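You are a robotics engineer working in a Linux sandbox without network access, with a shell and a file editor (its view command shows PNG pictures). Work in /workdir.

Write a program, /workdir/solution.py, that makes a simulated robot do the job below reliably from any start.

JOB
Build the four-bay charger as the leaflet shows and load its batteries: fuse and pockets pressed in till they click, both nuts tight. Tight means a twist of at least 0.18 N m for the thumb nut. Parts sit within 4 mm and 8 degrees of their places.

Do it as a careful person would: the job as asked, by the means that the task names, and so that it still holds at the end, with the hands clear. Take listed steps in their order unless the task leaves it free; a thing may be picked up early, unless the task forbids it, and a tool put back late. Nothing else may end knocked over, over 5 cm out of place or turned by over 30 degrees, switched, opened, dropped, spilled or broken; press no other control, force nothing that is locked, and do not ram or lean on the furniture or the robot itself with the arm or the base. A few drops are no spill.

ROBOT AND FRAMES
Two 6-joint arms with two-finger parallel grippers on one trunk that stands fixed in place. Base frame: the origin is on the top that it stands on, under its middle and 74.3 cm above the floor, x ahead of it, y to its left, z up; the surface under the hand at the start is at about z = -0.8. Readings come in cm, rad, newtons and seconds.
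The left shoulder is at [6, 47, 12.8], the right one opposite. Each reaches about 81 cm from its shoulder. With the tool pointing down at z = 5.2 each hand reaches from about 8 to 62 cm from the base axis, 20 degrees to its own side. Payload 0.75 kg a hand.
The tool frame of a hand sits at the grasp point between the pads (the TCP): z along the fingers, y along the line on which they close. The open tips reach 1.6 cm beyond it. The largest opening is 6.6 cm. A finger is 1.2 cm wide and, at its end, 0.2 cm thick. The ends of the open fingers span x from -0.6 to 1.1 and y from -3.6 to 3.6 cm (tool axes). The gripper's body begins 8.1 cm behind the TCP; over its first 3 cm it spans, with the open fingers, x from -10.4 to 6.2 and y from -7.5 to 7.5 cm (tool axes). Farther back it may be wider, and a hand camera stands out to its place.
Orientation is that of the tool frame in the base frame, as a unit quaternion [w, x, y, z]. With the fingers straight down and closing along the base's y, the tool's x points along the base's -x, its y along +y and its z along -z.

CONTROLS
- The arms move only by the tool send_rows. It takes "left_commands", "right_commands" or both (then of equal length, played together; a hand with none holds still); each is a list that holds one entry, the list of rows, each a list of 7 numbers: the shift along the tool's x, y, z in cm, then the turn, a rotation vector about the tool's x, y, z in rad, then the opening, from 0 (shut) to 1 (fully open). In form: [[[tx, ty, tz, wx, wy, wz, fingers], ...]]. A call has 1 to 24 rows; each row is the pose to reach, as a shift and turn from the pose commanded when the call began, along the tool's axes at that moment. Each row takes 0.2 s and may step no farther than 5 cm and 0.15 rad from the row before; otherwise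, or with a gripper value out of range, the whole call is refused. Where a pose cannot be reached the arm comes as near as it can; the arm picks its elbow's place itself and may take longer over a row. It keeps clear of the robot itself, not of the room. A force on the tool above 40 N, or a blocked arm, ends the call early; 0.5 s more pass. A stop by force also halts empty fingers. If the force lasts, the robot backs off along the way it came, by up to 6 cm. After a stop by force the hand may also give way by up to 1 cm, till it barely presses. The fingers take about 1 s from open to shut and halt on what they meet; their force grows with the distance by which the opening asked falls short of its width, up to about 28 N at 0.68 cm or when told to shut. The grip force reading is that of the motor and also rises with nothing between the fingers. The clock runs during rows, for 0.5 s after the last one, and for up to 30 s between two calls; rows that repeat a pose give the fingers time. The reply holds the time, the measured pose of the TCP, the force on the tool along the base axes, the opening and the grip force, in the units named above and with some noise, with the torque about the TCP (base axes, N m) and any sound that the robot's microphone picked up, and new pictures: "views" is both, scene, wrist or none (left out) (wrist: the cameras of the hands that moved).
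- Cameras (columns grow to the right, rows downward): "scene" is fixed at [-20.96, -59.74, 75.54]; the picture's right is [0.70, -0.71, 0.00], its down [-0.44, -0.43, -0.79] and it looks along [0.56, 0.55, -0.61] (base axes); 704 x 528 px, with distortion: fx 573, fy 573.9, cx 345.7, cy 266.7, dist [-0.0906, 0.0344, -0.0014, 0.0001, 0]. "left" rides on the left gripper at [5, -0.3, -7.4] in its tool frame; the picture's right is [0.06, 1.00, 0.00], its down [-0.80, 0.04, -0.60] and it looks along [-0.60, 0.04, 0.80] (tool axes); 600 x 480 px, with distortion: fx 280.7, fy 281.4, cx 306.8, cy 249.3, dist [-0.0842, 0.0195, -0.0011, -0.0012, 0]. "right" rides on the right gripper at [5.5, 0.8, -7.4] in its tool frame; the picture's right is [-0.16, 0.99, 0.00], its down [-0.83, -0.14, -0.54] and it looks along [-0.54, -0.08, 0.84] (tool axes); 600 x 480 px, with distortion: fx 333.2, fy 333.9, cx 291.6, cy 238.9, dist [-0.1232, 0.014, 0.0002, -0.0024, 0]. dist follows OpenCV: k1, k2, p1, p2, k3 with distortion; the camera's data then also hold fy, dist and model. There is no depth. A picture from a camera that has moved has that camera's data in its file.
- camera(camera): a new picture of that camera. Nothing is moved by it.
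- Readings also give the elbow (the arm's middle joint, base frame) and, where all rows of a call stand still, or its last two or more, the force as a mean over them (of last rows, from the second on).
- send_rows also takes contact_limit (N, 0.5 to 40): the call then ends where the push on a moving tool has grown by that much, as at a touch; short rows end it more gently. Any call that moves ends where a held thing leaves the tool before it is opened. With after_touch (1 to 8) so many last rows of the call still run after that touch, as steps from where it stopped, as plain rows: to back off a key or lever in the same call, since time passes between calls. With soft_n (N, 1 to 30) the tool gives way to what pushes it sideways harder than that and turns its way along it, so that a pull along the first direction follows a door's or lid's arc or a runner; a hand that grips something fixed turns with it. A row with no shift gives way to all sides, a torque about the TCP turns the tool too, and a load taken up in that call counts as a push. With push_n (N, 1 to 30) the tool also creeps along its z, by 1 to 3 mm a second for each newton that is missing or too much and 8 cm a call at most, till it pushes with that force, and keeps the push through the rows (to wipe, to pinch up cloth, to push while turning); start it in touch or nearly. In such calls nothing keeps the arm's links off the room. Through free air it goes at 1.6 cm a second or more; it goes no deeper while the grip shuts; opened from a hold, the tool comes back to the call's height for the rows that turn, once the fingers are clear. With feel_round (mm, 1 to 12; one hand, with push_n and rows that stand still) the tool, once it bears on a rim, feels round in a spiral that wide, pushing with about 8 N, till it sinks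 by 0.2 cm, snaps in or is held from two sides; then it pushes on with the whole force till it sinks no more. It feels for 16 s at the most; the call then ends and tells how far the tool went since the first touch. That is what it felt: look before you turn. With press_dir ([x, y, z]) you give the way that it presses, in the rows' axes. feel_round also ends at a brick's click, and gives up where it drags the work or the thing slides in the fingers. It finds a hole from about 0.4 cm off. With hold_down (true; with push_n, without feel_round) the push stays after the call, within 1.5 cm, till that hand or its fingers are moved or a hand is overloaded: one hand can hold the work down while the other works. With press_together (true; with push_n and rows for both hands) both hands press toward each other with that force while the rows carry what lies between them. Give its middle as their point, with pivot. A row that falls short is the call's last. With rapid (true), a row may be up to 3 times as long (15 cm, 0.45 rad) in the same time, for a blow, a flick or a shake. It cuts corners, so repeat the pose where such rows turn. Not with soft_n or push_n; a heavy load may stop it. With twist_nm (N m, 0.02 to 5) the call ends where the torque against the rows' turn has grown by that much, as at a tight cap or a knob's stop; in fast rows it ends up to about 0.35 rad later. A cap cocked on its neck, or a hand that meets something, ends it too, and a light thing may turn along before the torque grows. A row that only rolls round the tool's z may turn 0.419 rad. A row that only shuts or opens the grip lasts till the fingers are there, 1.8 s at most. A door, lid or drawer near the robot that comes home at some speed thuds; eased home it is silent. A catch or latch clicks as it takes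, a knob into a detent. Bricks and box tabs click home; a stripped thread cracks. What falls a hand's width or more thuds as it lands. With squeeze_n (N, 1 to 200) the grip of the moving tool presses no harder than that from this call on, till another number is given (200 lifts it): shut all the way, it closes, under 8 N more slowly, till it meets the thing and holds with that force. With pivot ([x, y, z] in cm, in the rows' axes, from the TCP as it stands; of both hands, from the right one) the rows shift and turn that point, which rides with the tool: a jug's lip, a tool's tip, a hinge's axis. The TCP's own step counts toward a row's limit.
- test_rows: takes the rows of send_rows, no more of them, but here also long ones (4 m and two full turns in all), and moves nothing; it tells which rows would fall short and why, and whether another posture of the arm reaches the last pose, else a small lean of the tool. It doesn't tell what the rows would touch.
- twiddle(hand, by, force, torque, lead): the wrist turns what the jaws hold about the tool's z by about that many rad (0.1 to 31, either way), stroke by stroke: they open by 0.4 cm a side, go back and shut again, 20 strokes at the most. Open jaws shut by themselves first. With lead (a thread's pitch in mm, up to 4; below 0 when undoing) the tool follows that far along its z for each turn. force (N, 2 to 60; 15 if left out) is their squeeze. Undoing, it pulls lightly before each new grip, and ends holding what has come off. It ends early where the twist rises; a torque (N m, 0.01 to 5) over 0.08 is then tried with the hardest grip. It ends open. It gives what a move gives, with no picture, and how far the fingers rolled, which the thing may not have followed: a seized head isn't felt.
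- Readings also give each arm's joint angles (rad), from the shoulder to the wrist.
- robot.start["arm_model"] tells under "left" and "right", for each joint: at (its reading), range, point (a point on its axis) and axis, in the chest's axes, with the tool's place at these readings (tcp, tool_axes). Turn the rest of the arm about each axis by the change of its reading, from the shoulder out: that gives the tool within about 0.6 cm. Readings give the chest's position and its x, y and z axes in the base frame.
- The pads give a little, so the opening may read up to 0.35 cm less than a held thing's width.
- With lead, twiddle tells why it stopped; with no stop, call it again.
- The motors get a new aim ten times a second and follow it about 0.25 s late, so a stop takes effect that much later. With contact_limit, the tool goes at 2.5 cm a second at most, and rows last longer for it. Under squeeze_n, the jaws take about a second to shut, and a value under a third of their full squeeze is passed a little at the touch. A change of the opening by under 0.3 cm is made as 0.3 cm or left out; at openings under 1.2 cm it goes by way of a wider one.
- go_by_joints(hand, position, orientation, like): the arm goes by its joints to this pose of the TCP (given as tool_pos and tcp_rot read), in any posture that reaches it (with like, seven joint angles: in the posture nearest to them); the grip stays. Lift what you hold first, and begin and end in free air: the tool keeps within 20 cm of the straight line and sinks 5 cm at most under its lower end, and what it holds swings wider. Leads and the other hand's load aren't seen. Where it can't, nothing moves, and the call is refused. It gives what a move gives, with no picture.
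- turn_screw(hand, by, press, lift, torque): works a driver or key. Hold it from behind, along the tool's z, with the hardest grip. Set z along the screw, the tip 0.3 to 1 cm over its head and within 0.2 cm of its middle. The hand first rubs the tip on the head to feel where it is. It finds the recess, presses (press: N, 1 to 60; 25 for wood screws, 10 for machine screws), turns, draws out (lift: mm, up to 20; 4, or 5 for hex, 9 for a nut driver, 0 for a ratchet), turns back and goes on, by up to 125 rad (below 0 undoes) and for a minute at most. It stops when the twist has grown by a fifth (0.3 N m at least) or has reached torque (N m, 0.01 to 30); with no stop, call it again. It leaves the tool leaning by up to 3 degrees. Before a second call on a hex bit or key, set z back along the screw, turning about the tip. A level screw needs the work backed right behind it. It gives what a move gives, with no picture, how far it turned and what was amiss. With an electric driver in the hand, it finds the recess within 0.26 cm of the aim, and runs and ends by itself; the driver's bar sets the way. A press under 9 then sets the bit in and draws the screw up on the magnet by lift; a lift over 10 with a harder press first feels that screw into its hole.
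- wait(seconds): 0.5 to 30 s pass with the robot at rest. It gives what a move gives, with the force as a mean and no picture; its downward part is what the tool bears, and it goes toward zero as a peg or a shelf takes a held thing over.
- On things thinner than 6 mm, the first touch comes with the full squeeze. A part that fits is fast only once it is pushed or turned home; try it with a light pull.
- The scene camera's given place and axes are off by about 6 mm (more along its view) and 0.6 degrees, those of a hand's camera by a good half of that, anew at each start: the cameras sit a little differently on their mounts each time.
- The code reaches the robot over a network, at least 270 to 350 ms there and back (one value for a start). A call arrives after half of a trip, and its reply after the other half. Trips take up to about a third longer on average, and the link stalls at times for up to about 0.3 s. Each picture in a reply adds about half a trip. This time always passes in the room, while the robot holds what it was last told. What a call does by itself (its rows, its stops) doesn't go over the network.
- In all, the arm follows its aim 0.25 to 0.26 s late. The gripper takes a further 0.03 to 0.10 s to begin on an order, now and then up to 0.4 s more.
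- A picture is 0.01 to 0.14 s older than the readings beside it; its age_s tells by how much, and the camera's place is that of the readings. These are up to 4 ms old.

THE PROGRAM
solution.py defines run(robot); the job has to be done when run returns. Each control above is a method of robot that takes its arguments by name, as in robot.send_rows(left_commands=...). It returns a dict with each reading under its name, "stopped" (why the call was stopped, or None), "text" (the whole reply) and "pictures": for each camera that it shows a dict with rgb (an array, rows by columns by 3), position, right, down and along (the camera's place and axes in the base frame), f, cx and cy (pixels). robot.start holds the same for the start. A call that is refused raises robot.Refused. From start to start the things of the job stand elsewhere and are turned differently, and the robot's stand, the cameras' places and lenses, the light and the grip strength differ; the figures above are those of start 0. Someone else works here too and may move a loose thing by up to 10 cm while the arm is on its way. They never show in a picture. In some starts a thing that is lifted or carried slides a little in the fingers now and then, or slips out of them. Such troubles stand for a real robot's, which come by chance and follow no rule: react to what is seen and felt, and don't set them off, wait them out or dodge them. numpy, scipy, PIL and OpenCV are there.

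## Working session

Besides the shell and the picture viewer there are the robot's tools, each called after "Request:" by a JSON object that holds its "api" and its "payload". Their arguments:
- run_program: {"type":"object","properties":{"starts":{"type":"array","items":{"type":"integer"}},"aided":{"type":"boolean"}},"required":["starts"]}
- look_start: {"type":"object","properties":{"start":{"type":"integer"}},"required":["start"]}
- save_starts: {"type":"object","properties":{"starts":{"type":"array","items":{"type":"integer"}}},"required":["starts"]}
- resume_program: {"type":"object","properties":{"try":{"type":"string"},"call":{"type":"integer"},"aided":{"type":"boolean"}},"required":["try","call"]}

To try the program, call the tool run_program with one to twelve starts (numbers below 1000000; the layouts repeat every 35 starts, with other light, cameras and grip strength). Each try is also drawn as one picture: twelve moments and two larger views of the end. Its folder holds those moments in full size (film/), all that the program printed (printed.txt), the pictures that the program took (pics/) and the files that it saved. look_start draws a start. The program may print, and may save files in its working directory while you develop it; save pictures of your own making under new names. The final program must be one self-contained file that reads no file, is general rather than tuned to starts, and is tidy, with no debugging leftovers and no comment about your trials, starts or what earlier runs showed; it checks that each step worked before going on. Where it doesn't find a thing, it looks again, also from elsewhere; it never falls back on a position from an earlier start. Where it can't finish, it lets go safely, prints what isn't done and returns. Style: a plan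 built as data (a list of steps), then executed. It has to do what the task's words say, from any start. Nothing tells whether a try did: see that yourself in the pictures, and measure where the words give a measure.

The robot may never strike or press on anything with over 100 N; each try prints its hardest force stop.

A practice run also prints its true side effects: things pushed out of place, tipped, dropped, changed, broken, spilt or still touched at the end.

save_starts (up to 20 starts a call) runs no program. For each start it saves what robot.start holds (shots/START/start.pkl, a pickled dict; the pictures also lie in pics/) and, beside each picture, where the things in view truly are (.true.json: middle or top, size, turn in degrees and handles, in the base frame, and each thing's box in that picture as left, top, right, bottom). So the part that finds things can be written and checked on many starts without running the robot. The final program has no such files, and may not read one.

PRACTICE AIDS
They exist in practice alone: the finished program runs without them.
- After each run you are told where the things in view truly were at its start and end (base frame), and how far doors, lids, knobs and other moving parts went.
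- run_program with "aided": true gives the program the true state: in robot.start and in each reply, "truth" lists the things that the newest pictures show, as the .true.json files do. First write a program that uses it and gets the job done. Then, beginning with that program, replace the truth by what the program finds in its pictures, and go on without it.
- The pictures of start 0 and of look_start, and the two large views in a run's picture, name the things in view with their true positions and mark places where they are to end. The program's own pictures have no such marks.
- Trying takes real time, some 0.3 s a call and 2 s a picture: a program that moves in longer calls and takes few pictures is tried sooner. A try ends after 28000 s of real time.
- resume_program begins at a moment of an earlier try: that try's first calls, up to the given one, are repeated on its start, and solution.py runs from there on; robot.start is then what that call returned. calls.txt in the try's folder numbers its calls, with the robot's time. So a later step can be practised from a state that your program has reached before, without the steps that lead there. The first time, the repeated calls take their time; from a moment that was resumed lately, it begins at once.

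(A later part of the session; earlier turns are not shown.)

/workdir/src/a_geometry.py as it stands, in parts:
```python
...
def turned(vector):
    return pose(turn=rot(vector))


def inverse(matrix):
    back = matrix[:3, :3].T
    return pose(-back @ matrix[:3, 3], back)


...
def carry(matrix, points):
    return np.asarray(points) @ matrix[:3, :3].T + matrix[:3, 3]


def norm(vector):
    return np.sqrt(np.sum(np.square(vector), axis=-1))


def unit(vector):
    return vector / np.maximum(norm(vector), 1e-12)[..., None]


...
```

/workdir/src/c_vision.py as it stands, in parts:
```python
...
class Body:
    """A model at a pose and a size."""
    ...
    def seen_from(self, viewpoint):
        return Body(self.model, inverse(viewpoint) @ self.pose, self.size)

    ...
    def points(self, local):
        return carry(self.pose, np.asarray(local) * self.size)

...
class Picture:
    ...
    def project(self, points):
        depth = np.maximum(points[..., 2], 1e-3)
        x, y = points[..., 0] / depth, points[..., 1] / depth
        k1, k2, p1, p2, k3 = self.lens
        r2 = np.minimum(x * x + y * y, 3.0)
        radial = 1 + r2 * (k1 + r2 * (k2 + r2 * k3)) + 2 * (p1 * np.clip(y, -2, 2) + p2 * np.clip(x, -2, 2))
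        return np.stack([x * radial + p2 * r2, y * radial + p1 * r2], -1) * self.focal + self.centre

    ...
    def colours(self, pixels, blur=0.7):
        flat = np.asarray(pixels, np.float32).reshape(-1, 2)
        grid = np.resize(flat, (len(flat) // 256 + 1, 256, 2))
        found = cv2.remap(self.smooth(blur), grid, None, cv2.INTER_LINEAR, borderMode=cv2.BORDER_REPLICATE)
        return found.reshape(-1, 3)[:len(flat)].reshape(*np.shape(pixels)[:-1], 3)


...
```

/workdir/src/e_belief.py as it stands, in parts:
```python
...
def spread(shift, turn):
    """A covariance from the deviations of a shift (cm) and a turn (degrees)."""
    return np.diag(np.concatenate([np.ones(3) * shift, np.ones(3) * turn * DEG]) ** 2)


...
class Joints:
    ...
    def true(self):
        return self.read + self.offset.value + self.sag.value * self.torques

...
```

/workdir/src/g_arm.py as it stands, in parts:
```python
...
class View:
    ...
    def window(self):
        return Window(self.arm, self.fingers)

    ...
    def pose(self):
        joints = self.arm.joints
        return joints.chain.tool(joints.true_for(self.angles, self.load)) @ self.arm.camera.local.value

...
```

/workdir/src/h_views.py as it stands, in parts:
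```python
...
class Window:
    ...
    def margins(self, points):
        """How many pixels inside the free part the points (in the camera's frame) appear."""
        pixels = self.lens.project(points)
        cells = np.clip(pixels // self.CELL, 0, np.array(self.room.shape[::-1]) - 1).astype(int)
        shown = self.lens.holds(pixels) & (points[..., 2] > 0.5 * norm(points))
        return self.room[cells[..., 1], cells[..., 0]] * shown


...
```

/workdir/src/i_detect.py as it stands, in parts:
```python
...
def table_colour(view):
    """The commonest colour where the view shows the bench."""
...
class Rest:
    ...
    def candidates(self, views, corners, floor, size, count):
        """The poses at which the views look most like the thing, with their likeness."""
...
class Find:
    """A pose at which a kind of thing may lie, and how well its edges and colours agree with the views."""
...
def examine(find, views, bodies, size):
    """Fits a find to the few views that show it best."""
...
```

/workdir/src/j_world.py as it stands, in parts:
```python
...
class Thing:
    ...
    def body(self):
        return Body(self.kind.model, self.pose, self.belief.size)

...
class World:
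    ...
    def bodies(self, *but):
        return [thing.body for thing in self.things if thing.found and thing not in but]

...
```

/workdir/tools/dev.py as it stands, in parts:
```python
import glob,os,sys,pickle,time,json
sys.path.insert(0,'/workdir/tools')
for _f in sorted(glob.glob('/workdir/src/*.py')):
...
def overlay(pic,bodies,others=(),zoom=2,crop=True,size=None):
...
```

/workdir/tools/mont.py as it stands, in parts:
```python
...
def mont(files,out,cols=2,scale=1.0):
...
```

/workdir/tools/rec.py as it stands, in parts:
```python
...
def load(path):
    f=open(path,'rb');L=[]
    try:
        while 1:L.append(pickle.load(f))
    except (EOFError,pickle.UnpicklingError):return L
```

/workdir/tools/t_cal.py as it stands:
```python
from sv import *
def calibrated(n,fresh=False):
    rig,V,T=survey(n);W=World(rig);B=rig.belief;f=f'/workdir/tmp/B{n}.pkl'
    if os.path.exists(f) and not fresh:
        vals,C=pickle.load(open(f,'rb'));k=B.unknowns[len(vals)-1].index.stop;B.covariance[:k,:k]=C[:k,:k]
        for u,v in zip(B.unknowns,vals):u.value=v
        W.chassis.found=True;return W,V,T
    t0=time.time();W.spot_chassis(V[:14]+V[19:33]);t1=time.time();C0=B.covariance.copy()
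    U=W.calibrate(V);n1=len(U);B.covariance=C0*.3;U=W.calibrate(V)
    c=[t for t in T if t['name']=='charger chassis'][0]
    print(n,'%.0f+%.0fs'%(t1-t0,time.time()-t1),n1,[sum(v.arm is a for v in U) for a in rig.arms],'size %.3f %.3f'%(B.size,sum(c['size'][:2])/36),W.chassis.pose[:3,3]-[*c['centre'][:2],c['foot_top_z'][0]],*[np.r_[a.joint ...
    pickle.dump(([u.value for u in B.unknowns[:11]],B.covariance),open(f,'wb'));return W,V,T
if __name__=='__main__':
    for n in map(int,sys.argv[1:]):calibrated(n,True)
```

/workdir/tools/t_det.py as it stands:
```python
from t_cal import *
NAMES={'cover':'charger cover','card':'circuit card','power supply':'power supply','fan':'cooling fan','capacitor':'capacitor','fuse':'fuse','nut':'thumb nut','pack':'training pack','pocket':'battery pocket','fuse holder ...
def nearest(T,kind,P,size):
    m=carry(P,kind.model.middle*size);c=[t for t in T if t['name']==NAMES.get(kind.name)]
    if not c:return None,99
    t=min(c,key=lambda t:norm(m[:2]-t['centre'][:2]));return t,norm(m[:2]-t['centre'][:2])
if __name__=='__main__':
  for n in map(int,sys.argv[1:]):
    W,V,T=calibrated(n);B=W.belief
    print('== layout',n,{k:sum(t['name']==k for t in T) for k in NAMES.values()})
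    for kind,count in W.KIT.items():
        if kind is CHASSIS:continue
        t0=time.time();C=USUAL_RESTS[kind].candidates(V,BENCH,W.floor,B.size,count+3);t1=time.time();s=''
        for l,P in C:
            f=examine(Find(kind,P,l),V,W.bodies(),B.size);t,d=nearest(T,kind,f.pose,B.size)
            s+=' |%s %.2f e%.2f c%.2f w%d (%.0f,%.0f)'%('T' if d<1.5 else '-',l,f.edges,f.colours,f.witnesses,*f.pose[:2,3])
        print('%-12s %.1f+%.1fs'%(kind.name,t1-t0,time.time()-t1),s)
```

```bash
cd /workdir && cat > tools/t_wall.py <<'E'
from t_det import *
def face(V,P,size,origin,u,v,nu,nv,res=.025,best=2):
    a,b=np.meshgrid(np.arange(0,nu,res),np.arange(0,nv,res));pts=carry(P,(np.array(origin)+a[...,None]*u+b[...,None]*v)*size);n=P[:3,:3]@np.cross(v,u);R=[]
    for w in V:
        c=pts[len(pts)//2,pts.shape[1]//2];d=w.pose[:3,3]-c;s=carry(inverse(w.pose),pts[::20,::20])
        R.append(((unit(d)@n)/norm(d)*np.mean(w.window.margins(s)>0)**3,w))
    R.sort(key=lambda r:-r[0])
    return [(255*(w.picture.colours(w.picture.project(carry(inverse(w.pose),pts)),.3)[...,::-1]/255)**.7).astype(np.uint8) for _,w in R[:best]]
if __name__=='__main__':
  ims=[]
  for n in (0,1,2,3):
    W,V,T=calibrated(n);B=W.belief
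    l,P=USUAL_RESTS[COVER].candidates(V,BENCH,W.floor,B.size,1)[0];f=examine(Find(COVER,P,l),V,W.bodies(),B.size)
    for k in (0,1):
        P=f.pose@turned(Z*math.pi*k)
        ims+=face(V,P,B.size,(-11,-7.5,5.8),X,-Z,22,6.3,.04,1)
    ims+=face(V,P,B.size,(10.5,-8,5.8),Y,-Z,16,6.3,.04,1)
  mont(ims,'/workdir/tmp/a.png',3)
E
export OMP_NUM_THREADS=1; time python tools/t_wall.py
```

```text
real	0m6.898s
user	0m6.756s
sys	0m0.132s
```

View /workdir/tmp/a.png

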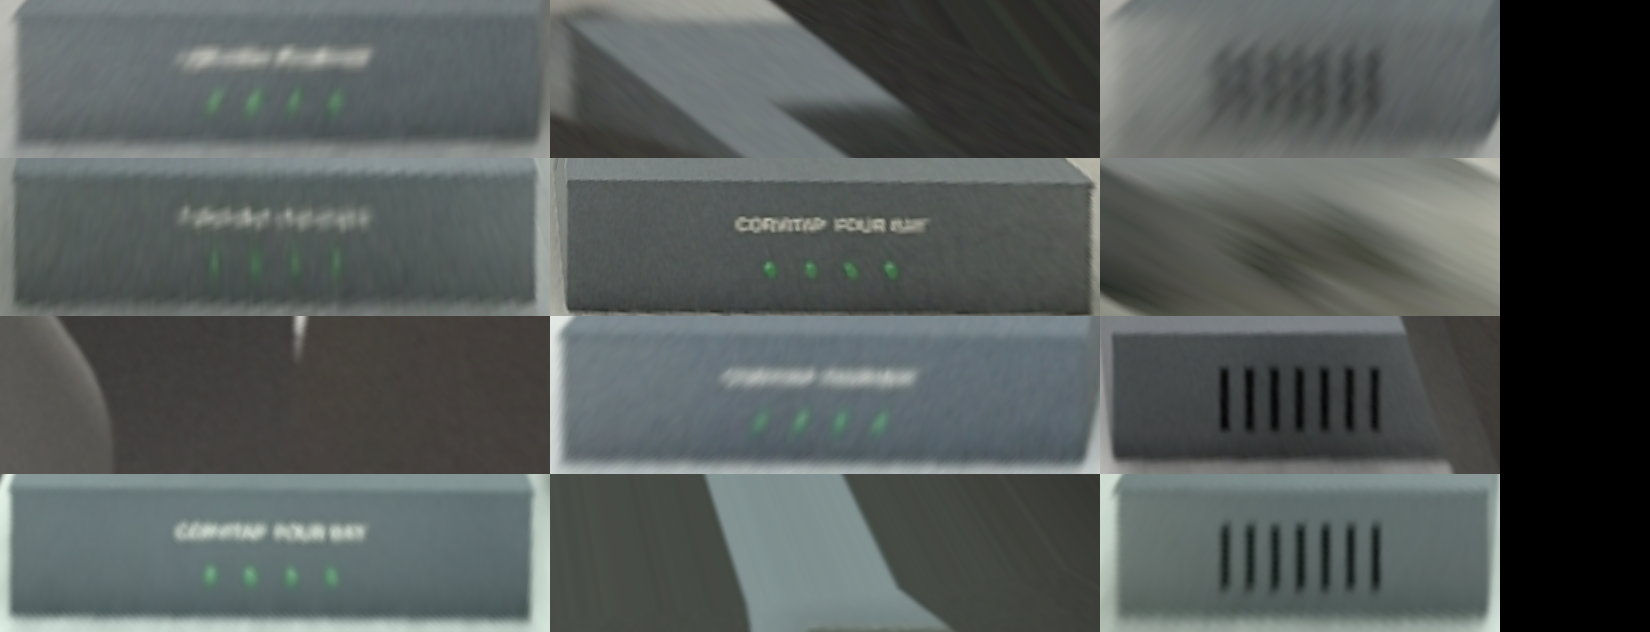

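```bash
cd /workdir && cat > tmp/q.py <<'E'
import sys;sys.path.insert(0,'/workdir/tools')
from t_wall import *
ims=[]
for n in (1,2,3,4):
    W,V,T=calibrated(n);B=W.belief
    l,P=USUAL_RESTS[PACK_RACK].candidates(V,BENCH,W.floor,B.size,1)[0];f=examine(Find(PACK_RACK,P,l),V,W.bodies(),B.size)
    for s in (-1.5,1.5):
      for k in (0,1):
        P=f.pose@pose((4.6*s*B.size,0,.6))@turned(Z*math.pi*(k+.5))
        ims+=face(V,P,B.size,(-3.5,-.74,8),X,-Z,7,8,.04,1)
    for l,P in USUAL_RESTS[NUT].candidates(V,BENCH,W.floor,B.size,4):
        f=examine(Find(NUT,P,l),V,W.bodies(),B.size);b=Body(NUT.model,f.pose,B.size)
        v=min([v for v in V if v.window.margins(b.seen_from(v.pose).middle)>10],key=lambda v:norm(b.seen_from(v.pose).middle))
        im=overlay(v.picture,[b.seen_from(v.pose)],size=200);cv2.putText(im,'%.2f %.2f %d'%(f.edges,f.colours,nearest(T,NUT,f.pose,B.size)[1]),(2,14),0,.5,(0,255,255));ims.append(im)
mont(ims,'/workdir/tmp/a.png',8)
E
export OMP_NUM_THREADS=1; time python tmp/q.py
```

```text
Traceback (most recent call last):
  File "/workdir/tmp/q.py", line 13, in <module>
    v=min([v for v in V if v.window.margins(b.seen_from(v.pose).middle)>10],key=lambda v:norm(b.seen_from(v.pose).middle))
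ValueError: min() iterable argument is empty

real	0m5.668s
user	0m5.613s
sys	0m0.100s
```

View /workdir/tmp/a.png

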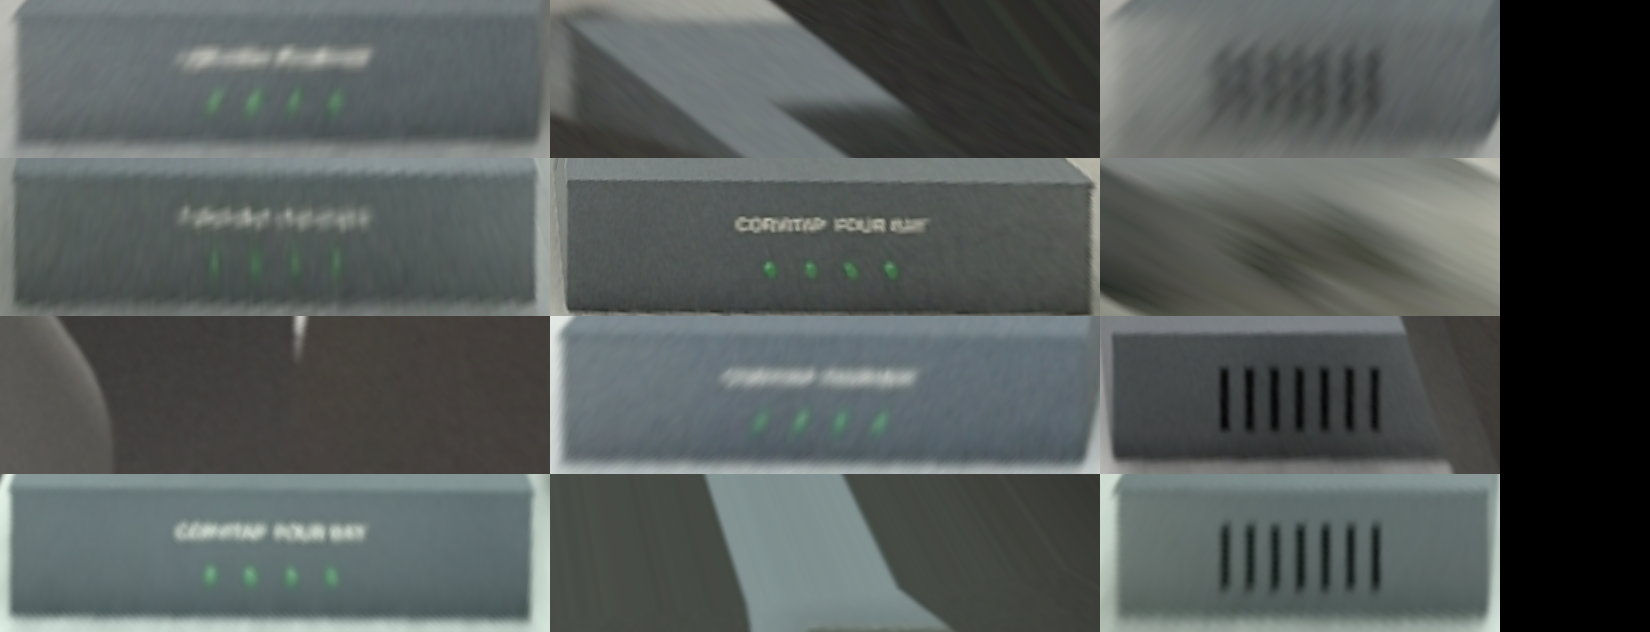

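```bash
cd /workdir && sed -i 's/v=min(\[v for v in V if v.window.margins(b.seen_from(v.pose).middle)>10\]/v=min([v for v in V if v.window.margins(b.seen_from(v.pose).middle)>10] or V/' tmp/q.py && export OMP_NUM_THREADS=1; time python tmp/q.py
```

```text
real	0m11.938s
user	0m11.843s
sys	0m0.180s
```

View /workdir/tmp/a.png

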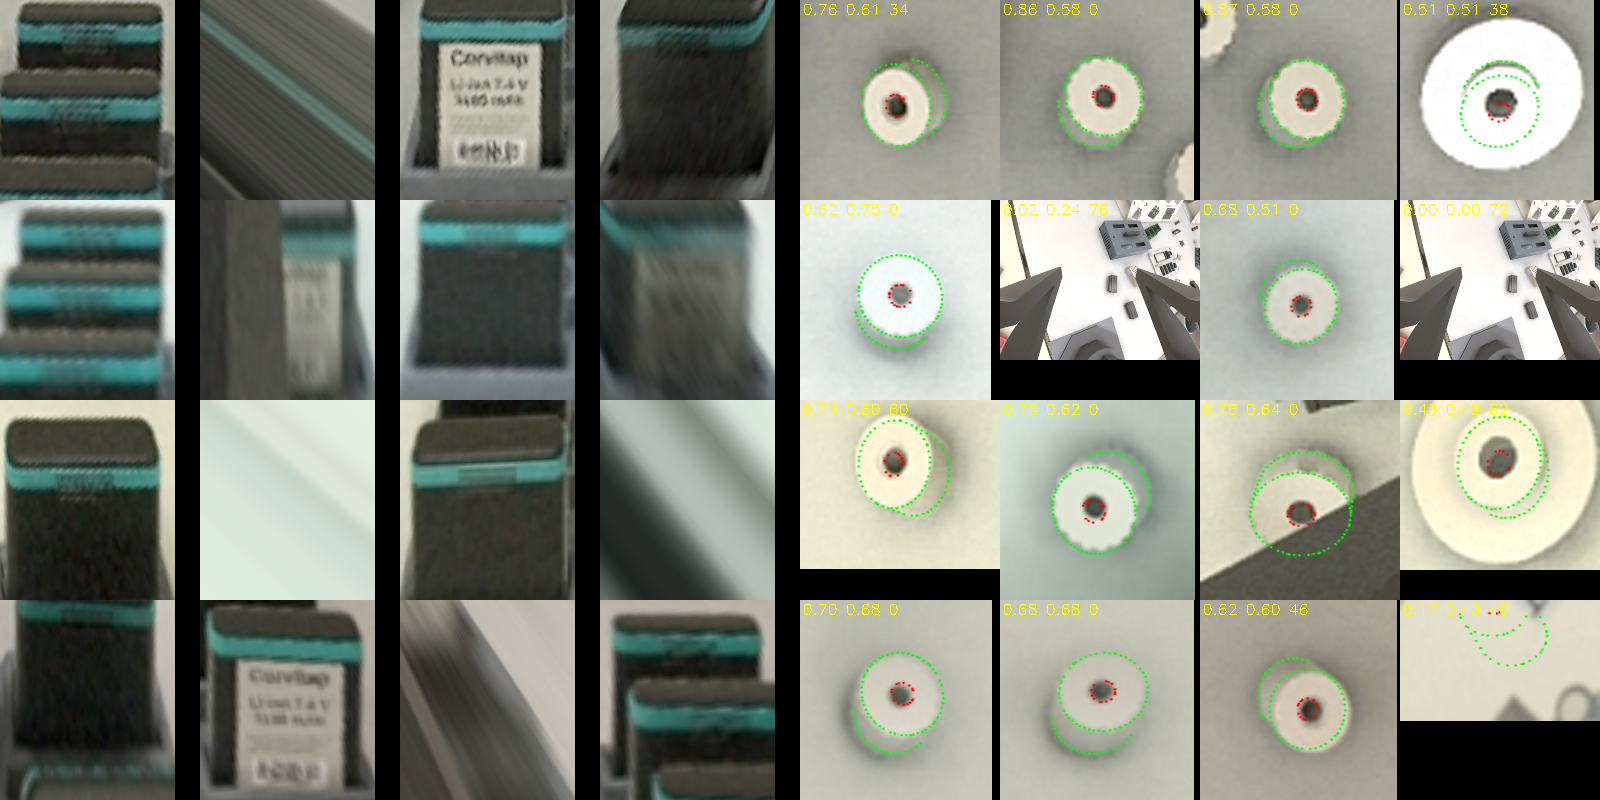

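```bash
cd /workdir && cat > tmp/q.py <<'E'
import json,glob,numpy as np
for n in range(20):
    T={}
    for f in glob.glob(f'shots/{n}/pics/*.true.json'):
        for t in json.load(open(f))['things']:T[tuple(t['centre'])]=t
    T=list(T.values())
    def g(name):return ' '.join('(%.0f,%.0f)'%tuple(t['centre'][:2]) for t in T if t['name']==name)
    c=[t for t in T if t['name']=='charger chassis'][0]
    P=np.array([t['centre'] for t in T if t['name']=='training pack']).mean(0)
    print(n,'ch',g('charger chassis'),int(c['yaw']),'nut',g('thumb nut'),'sup',g('power supply'),'fan',g('cooling fan'),'cap',g('capacitor'),'fuse',g('fuse'),'pack',P[:2].round(),'pk',g('battery pocket'))
E
python tmp/q.py
```

```text
0 ch (29,18) -86 nut (62,-7) (55,-7) sup (21,-16) fan (17,4) cap (6,6) fuse (47,29) pack [ 38. -11.] pk 
1 ch (34,3) -79 nut (57,-18) (56,-22) sup (51,-36) fan (26,-17) cap (15,-18) fuse (12,-7) pack [ 39. -26.] pk 
2 ch (31,-2) -85 nut (20,-8) (41,-47) sup (28,22) fan (48,-23) cap (55,-30) fuse (32,-18) pack [ 28. -42.] pk 
3 ch (32,6) -89 nut (42,21) (14,3) sup (13,-13) fan (31,25) cap (28,-15) fuse (14,-29) pack [ 47. -23.] pk 
4 ch (25,1) 84 nut (37,-10) (20,-19) sup (3,27) fan (40,-17) cap (54,-21) fuse (26,-17) pack [ 33. -32.] pk 
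5 ch (30,-0) -86 nut (13,-2) (46,-23) sup (13,5) fan (16,-22) cap (58,-22) fuse (23,-31) pack [ 35. -33.] pk 
6 ch (20,24) -154 nut (26,12) (33,13) sup (38,48) fan (29,39) cap (38,33) fuse (48,0) pack [ 24. -10.] pk 
7 ch (27,14) -84 nut (42,-11) (23,0) sup (30,-6) fan (48,-12) cap (38,6) fuse (40,2) pack [ 34. -24.] pk 
8 ch (19,-6) 59 nut (49,-20) sup (19,30) fan (11,-33) cap (39,-21) fuse (26,-45) pack [ 41. -36.] pk (29,29)
9 ch (20,-4) -35 nut (3,-33) (1,-21) sup (26,-19) fan (36,-42) cap (43,-26) fuse (41,-40) pack [ 29. -34.] pk 
10 ch (27,0) -94 nut (40,-3) (40,-13) sup (42,-29) fan (34,18) cap (15,-2) fuse (29,-17) pack [ 19. -29.] pk 
11 ch (34,3) -80 nut (34,-13) (14,-4) sup (23,24) fan (20,11) cap (47,-8) fuse (26,-14) pack [ 28. -32.] pk 
12 ch (22,7) -85 nut (36,-16) sup (12,33) fan (19,-8) cap (9,-8) fuse (30,-7) pack [ 30. -26.] pk (2,13) (27,33)
13 ch (32,-8) -99 nut (46,-29) (25,-31) sup (48,14) fan (40,-21) cap (18,-33) fuse (12,-6) pack [ 31. -40.] pk 
14 ch (18,-0) -177 nut (50,-0) (41,-40) sup (26,-20) fan (18,-23) cap (13,-19) fuse (28,-31) pack [ 51. -28.] pk 
15 ch (27,-12) -94 nut (40,14) (25,-37) sup (21,11) fan (43,-30) cap (15,-35) fuse (47,-39) pack [ 27. -47.] pk 
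16 ch (31,1) -95 nut (46,7) (29,-29) sup (13,-23) fan (30,-34) cap (12,-14) fuse (27,-17) pack [ 43. -28.] pk 
17 ch (34,-4) -93 nut (19,-44) (28,-17) sup (27,-23) fan (43,-19) cap (47,14) fuse (56,-25) pack [ 43. -36.] pk 
18 ch (25,4) -179 nut (36,-7) (23,-7) sup (26,23) fan (30,-17) cap (30,-12) fuse (13,-21) pack [ 38. -34.] pk 
19 ch (27,2) 93 nut (47,-34) (46,-16) sup (43,16) fan (34,-15) cap (44,-21) fuse (25,-16) pack [ 25. -37.] pk 
```

```bash
cd /workdir && cat > tmp/q.py <<'E'
import sys;sys.path.insert(0,'/workdir/tools')
from t_wall import *
a=np.arange(180)*2*math.pi/180
for n in range(12):
    W,V,T=calibrated(n);B=W.belief
    for l,P in USUAL_RESTS[NUT].candidates(V,[[-2,-75],[66,50]],W.floor,B.size,6):
        f=examine(Find(NUT,P,l),V,W.bodies(),B.size);b=Body(NUT.model,f.pose,B.size)
        if f.edges<.55:continue
        s=''
        for v in sorted([v for v in V if v.window.margins(b.seen_from(v.pose).middle)>20],key=lambda v:norm(b.seen_from(v.pose).middle))[:4]:
            r=fit(v.picture,b.seen_from(v.pose),np.pad(spread(.15,.3),(0,1)),v.fingers)
            g=np.mean([v.picture.colours(v.picture.project(r.body.points(np.stack([R*np.cos(a),R*np.sin(a),a*0+1.6],1))),.3).mean(1) for R in (1.08,1.15,1.22)],0)
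            S=np.abs(np.fft.rfft(g))[10:32];k=S.argmax()
            s+=' | d%.0f k%d %.1f'%(norm(r.body.middle),k+10,S[k]/np.median(S))
        print(n,'T' if nearest(T,NUT,f.pose,B.size)[1]<2 else '-',f.pose[:2,3].round(),'e%.2f'%f.edges,s)
E
export OMP_NUM_THREADS=1; time python tmp/q.py
```

```text
0 - [ 50. -46.] e0.68  | d40 k10 10.5 | d43 k14 4.0 | d43 k10 3.6 | d46 k11 14.2
0 T [55. -7.] e0.78  | d34 k16 12.8 | d37 k16 9.1 | d43 k16 17.4 | d44 k16 16.4
0 T [63. -6.] e0.77  | d38 k16 7.1 | d42 k11 6.5 | d47 k10 9.0 | d47 k16 27.1
1 - [ 52. -56.] e0.76  | d38 k13 3.3 | d42 k10 3.1 | d43 k16 2.5 | d47 k15 3.0
1 T [ 57. -18.] e0.86  | d33 k16 26.7 | d35 k16 7.0 | d43 k16 7.8 | d44 k16 5.2
1 T [ 55. -22.] e0.87  | d34 k16 19.6 | d36 k16 8.9 | d41 k16 10.8 | d44 k16 17.7
2 - [ 45. -69.] e0.56  | d41 k13 6.7 | d59 k12 3.5
2 T [19. -8.] e0.62  | d26 k16 9.4 | d29 k16 18.5 | d29 k16 11.4 | d30 k16 14.9
2 T [ 41. -48.] e0.69  | d34 k16 13.3 | d41 k16 13.6 | d42 k16 12.6 | d43 k16 9.2
3 - [ 46. -49.] e0.74  | d35 k11 2.2 | d36 k14 3.2 | d39 k10 4.0 | d45 k13 3.0
3 T [42. 21.] e0.78  | d28 k16 25.3 | d32 k16 19.9 | d34 k16 14.0 | d35 k16 5.8
3 T [14.  3.] e0.74  | d32 k16 16.1 | d33 k16 31.3 | d36 k16 21.9 | d37 k16 7.7
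4 T [ 37. -10.] e0.70  | d28 k16 16.9 | d32 k16 11.4 | d33 k16 10.0 | d34 k16 18.4
4 - [ 43. -59.] e0.62  | d32 k10 4.1 | d37 k12 2.7 | d64 k10 4.1 | d86 k13 6.6
4 T [ 20. -18.] e0.68  | d29 k16 11.0 | d29 k15 5.9 | d31 k15 3.7 | d34 k16 14.2
5 - [ 41. -61.] e0.72  | d41 k11 6.4 | d54 k12 8.0 | d56 k10 8.4 | d60 k11 3.1
5 T [ 45. -23.] e0.84  | d28 k16 15.7 | d31 k16 23.8 | d35 k16 13.3 | d36 k16 15.5
5 T [13. -2.] e0.86  | d26 k16 22.5 | d29 k16 20.1 | d33 k16 13.1 | d34 k16 14.8
6 T [32. 13.] e0.74  | d31 k16 11.2 | d31 k16 17.5 | d32 k16 16.0 | d35 k16 27.7
6 T [26. 12.] e0.65  | d33 k16 32.0 | d33 k16 13.1 | d33 k16 15.2 | d34 k16 25.6
7 - [ 43. -41.] e0.60  | d32 k15 4.0 | d33 k16 2.6 | d34 k11 3.6 | d40 k11 7.5
7 T [24.  0.] e0.87  | d24 k16 18.9 | d27 k16 12.4 | d27 k16 29.3 | d30 k16 23.4
7 T [ 43. -11.] e0.81  | d30 k16 11.8 | d31 k16 17.5 | d32 k16 17.4 | d33 k16 20.5
8 T [ 19. -28.] e0.72  | d33 k16 15.3 | d34 k16 24.2 | d36 k13 4.5 | d38 k16 5.5
8 T [ 49. -19.] e0.75  | d36 k16 43.5 | d37 k16 17.0 | d38 k16 10.0 | d40 k16 12.4
9 - [ 42. -62.] e0.57  | d35 k13 5.6 | d67 k11 3.0
9 T [  1. -21.] e0.70  | d28 k16 22.6 | d29 k16 27.3 | d33 k16 10.4 | d42 k11 3.2
10 - [ 41. -58.] e0.74  | d37 k10 5.8 | d45 k13 8.5 | d61 k10 6.7
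10 T [ 40. -13.] e0.81  | d25 k16 37.6 | d29 k16 21.0 | d30 k16 27.3 | d31 k16 13.2
10 T [40. -3.] e0.86  | d28 k16 27.8 | d28 k16 15.8 | d31 k16 31.1 | d32 k16 6.7
11 T [ 34. -13.] e0.71  | d27 k16 20.2 | d27 k16 11.8 | d29 k16 14.2 | d30 k16 18.9
11 T [14. -4.] e0.82  | d27 k16 25.6 | d31 k16 24.8 | d33 k16 17.8 | d33 k16 9.4
real	0m23.477s
user	0m23.379s
sys	0m0.271s
```

```bash
cd /workdir && cat > tmp/q.py <<'E'
import sys;sys.path.insert(0,'/workdir/tools')
from t_wall import *
ims=[]
for n in (0,2,6):
    W,V,T=calibrated(n);B=W.belief
    pts=np.array([(56+z*.4,y,z) for y in range(-10,50,5) for z in range(0,30,5)],float)
    for v in sorted(V,key=lambda v:-np.mean(v.window.margins(carry(inverse(v.pose),pts))>0))[:2]:ims.append(v.picture.raw[...,::-1])
    ims.append(cv2.imread(f'shots/{n}/pics/000_scene.png')[:480,100:700])
mont(ims,'/workdir/tmp/a.png',3,.85)
E
export OMP_NUM_THREADS=1; time python tmp/q.py
```

```text
real	0m2.433s
user	0m2.326s
sys	0m0.108s
```

View /workdir/tmp/a.png

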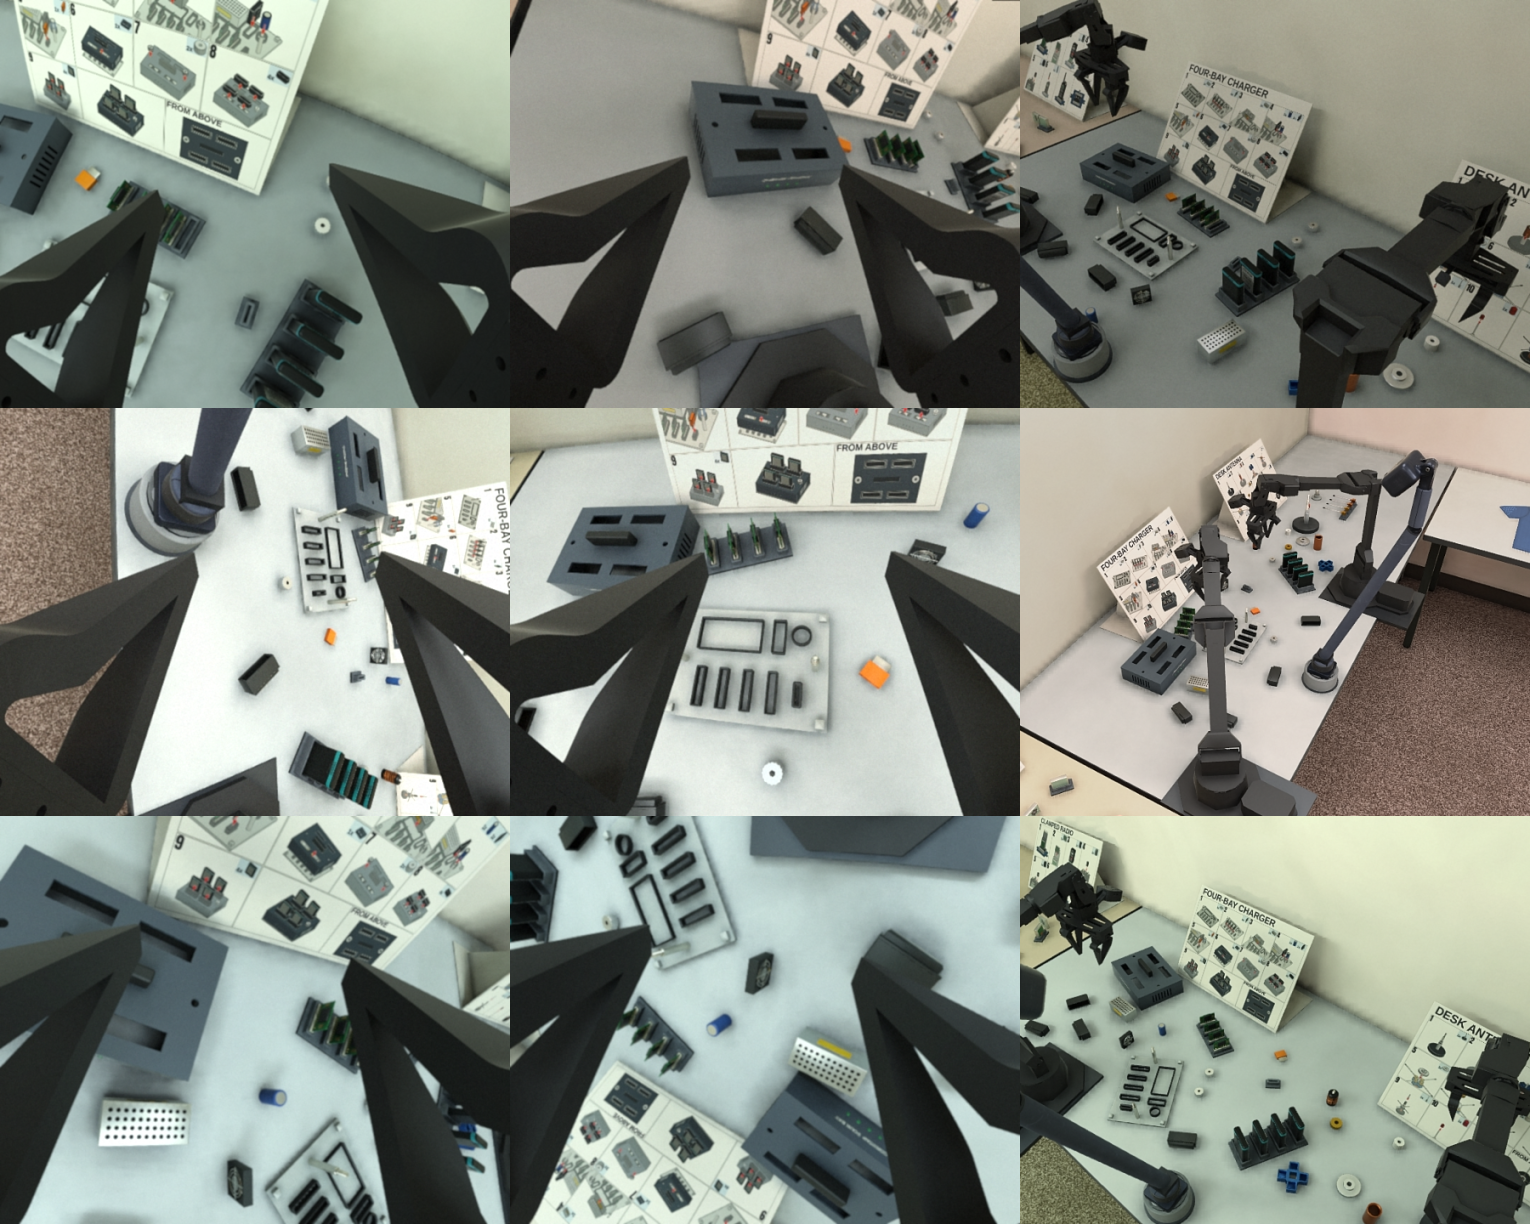

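```bash
cd /workdir && cat > tmp/q.py <<'E'
import sys;sys.path.insert(0,'/workdir/tools')
from t_wall import *
from scipy.optimize import minimize
ims=[]
for n,y0 in ((0,25),(2,-2),(6,28),(3,8)):
    W,V,T=calibrated(n);B=W.belief
    def P(p):return pose((p[0],y0,W.floor),rot(Z*p[1]*DEG)@rot(Y*p[2]*DEG))
    def sample(p,ys,zs,blur):
        a,b=np.meshgrid(ys,zs);pts=carry(P(p),np.stack([a*0,a,b],-1));G=[];M=[]
        for v in V:
            s=carry(inverse(v.pose),pts);m=v.window.margins(s)>15
            if m.mean()>.1:G.append(v.picture.colours(v.picture.project(s),blur)/table_colour(v));M.append(m/norm(s)**2)
        return np.array(G),np.array(M)
    def cost(p,blur):
        G,M=sample(p,np.arange(-18,18,.5),np.arange(1,28,.5),blur);G=G.mean(-1);m=(G*M).sum(0)/(M.sum(0)+1e-9)
        return (np.minimum(np.abs(G-m),.3)*M).sum()/M.sum()
    p=min([(x,0,l) for x in range(50,58) for l in (15,25)],key=lambda p:cost(p,2))
    p=minimize(cost,p,(1.,),method='Nelder-Mead',options=dict(initial_simplex=np.array(p)+np.vstack([np.zeros(3),np.diag([1,3,3])]),xatol=.05)).x;print(n,p,B.size)
    G,M=sample(p,np.arange(30,-30,-.08),np.arange(40,-2,-.08),.4)
    ims.append(np.clip((G*M[...,None]).sum(0)/(M.sum(0)[...,None]+1e-9)*160,0,255)[...,::-1].astype(np.uint8))
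mont(ims,'/workdir/tmp/a.png',2)
E
export OMP_NUM_THREADS=1; time python tmp/q.py
```

```text
0 [54.99  0.7  30.57] 1.014688653704762
2 [54.92  4.32 30.25] 0.9448356010938603
6 [57.29 -8.05 30.48] 0.9865130338453184
3 [55.89  1.4  29.72] 1.0762460793862296
real	0m21.274s
user	0m20.323s
sys	0m1.027s
```

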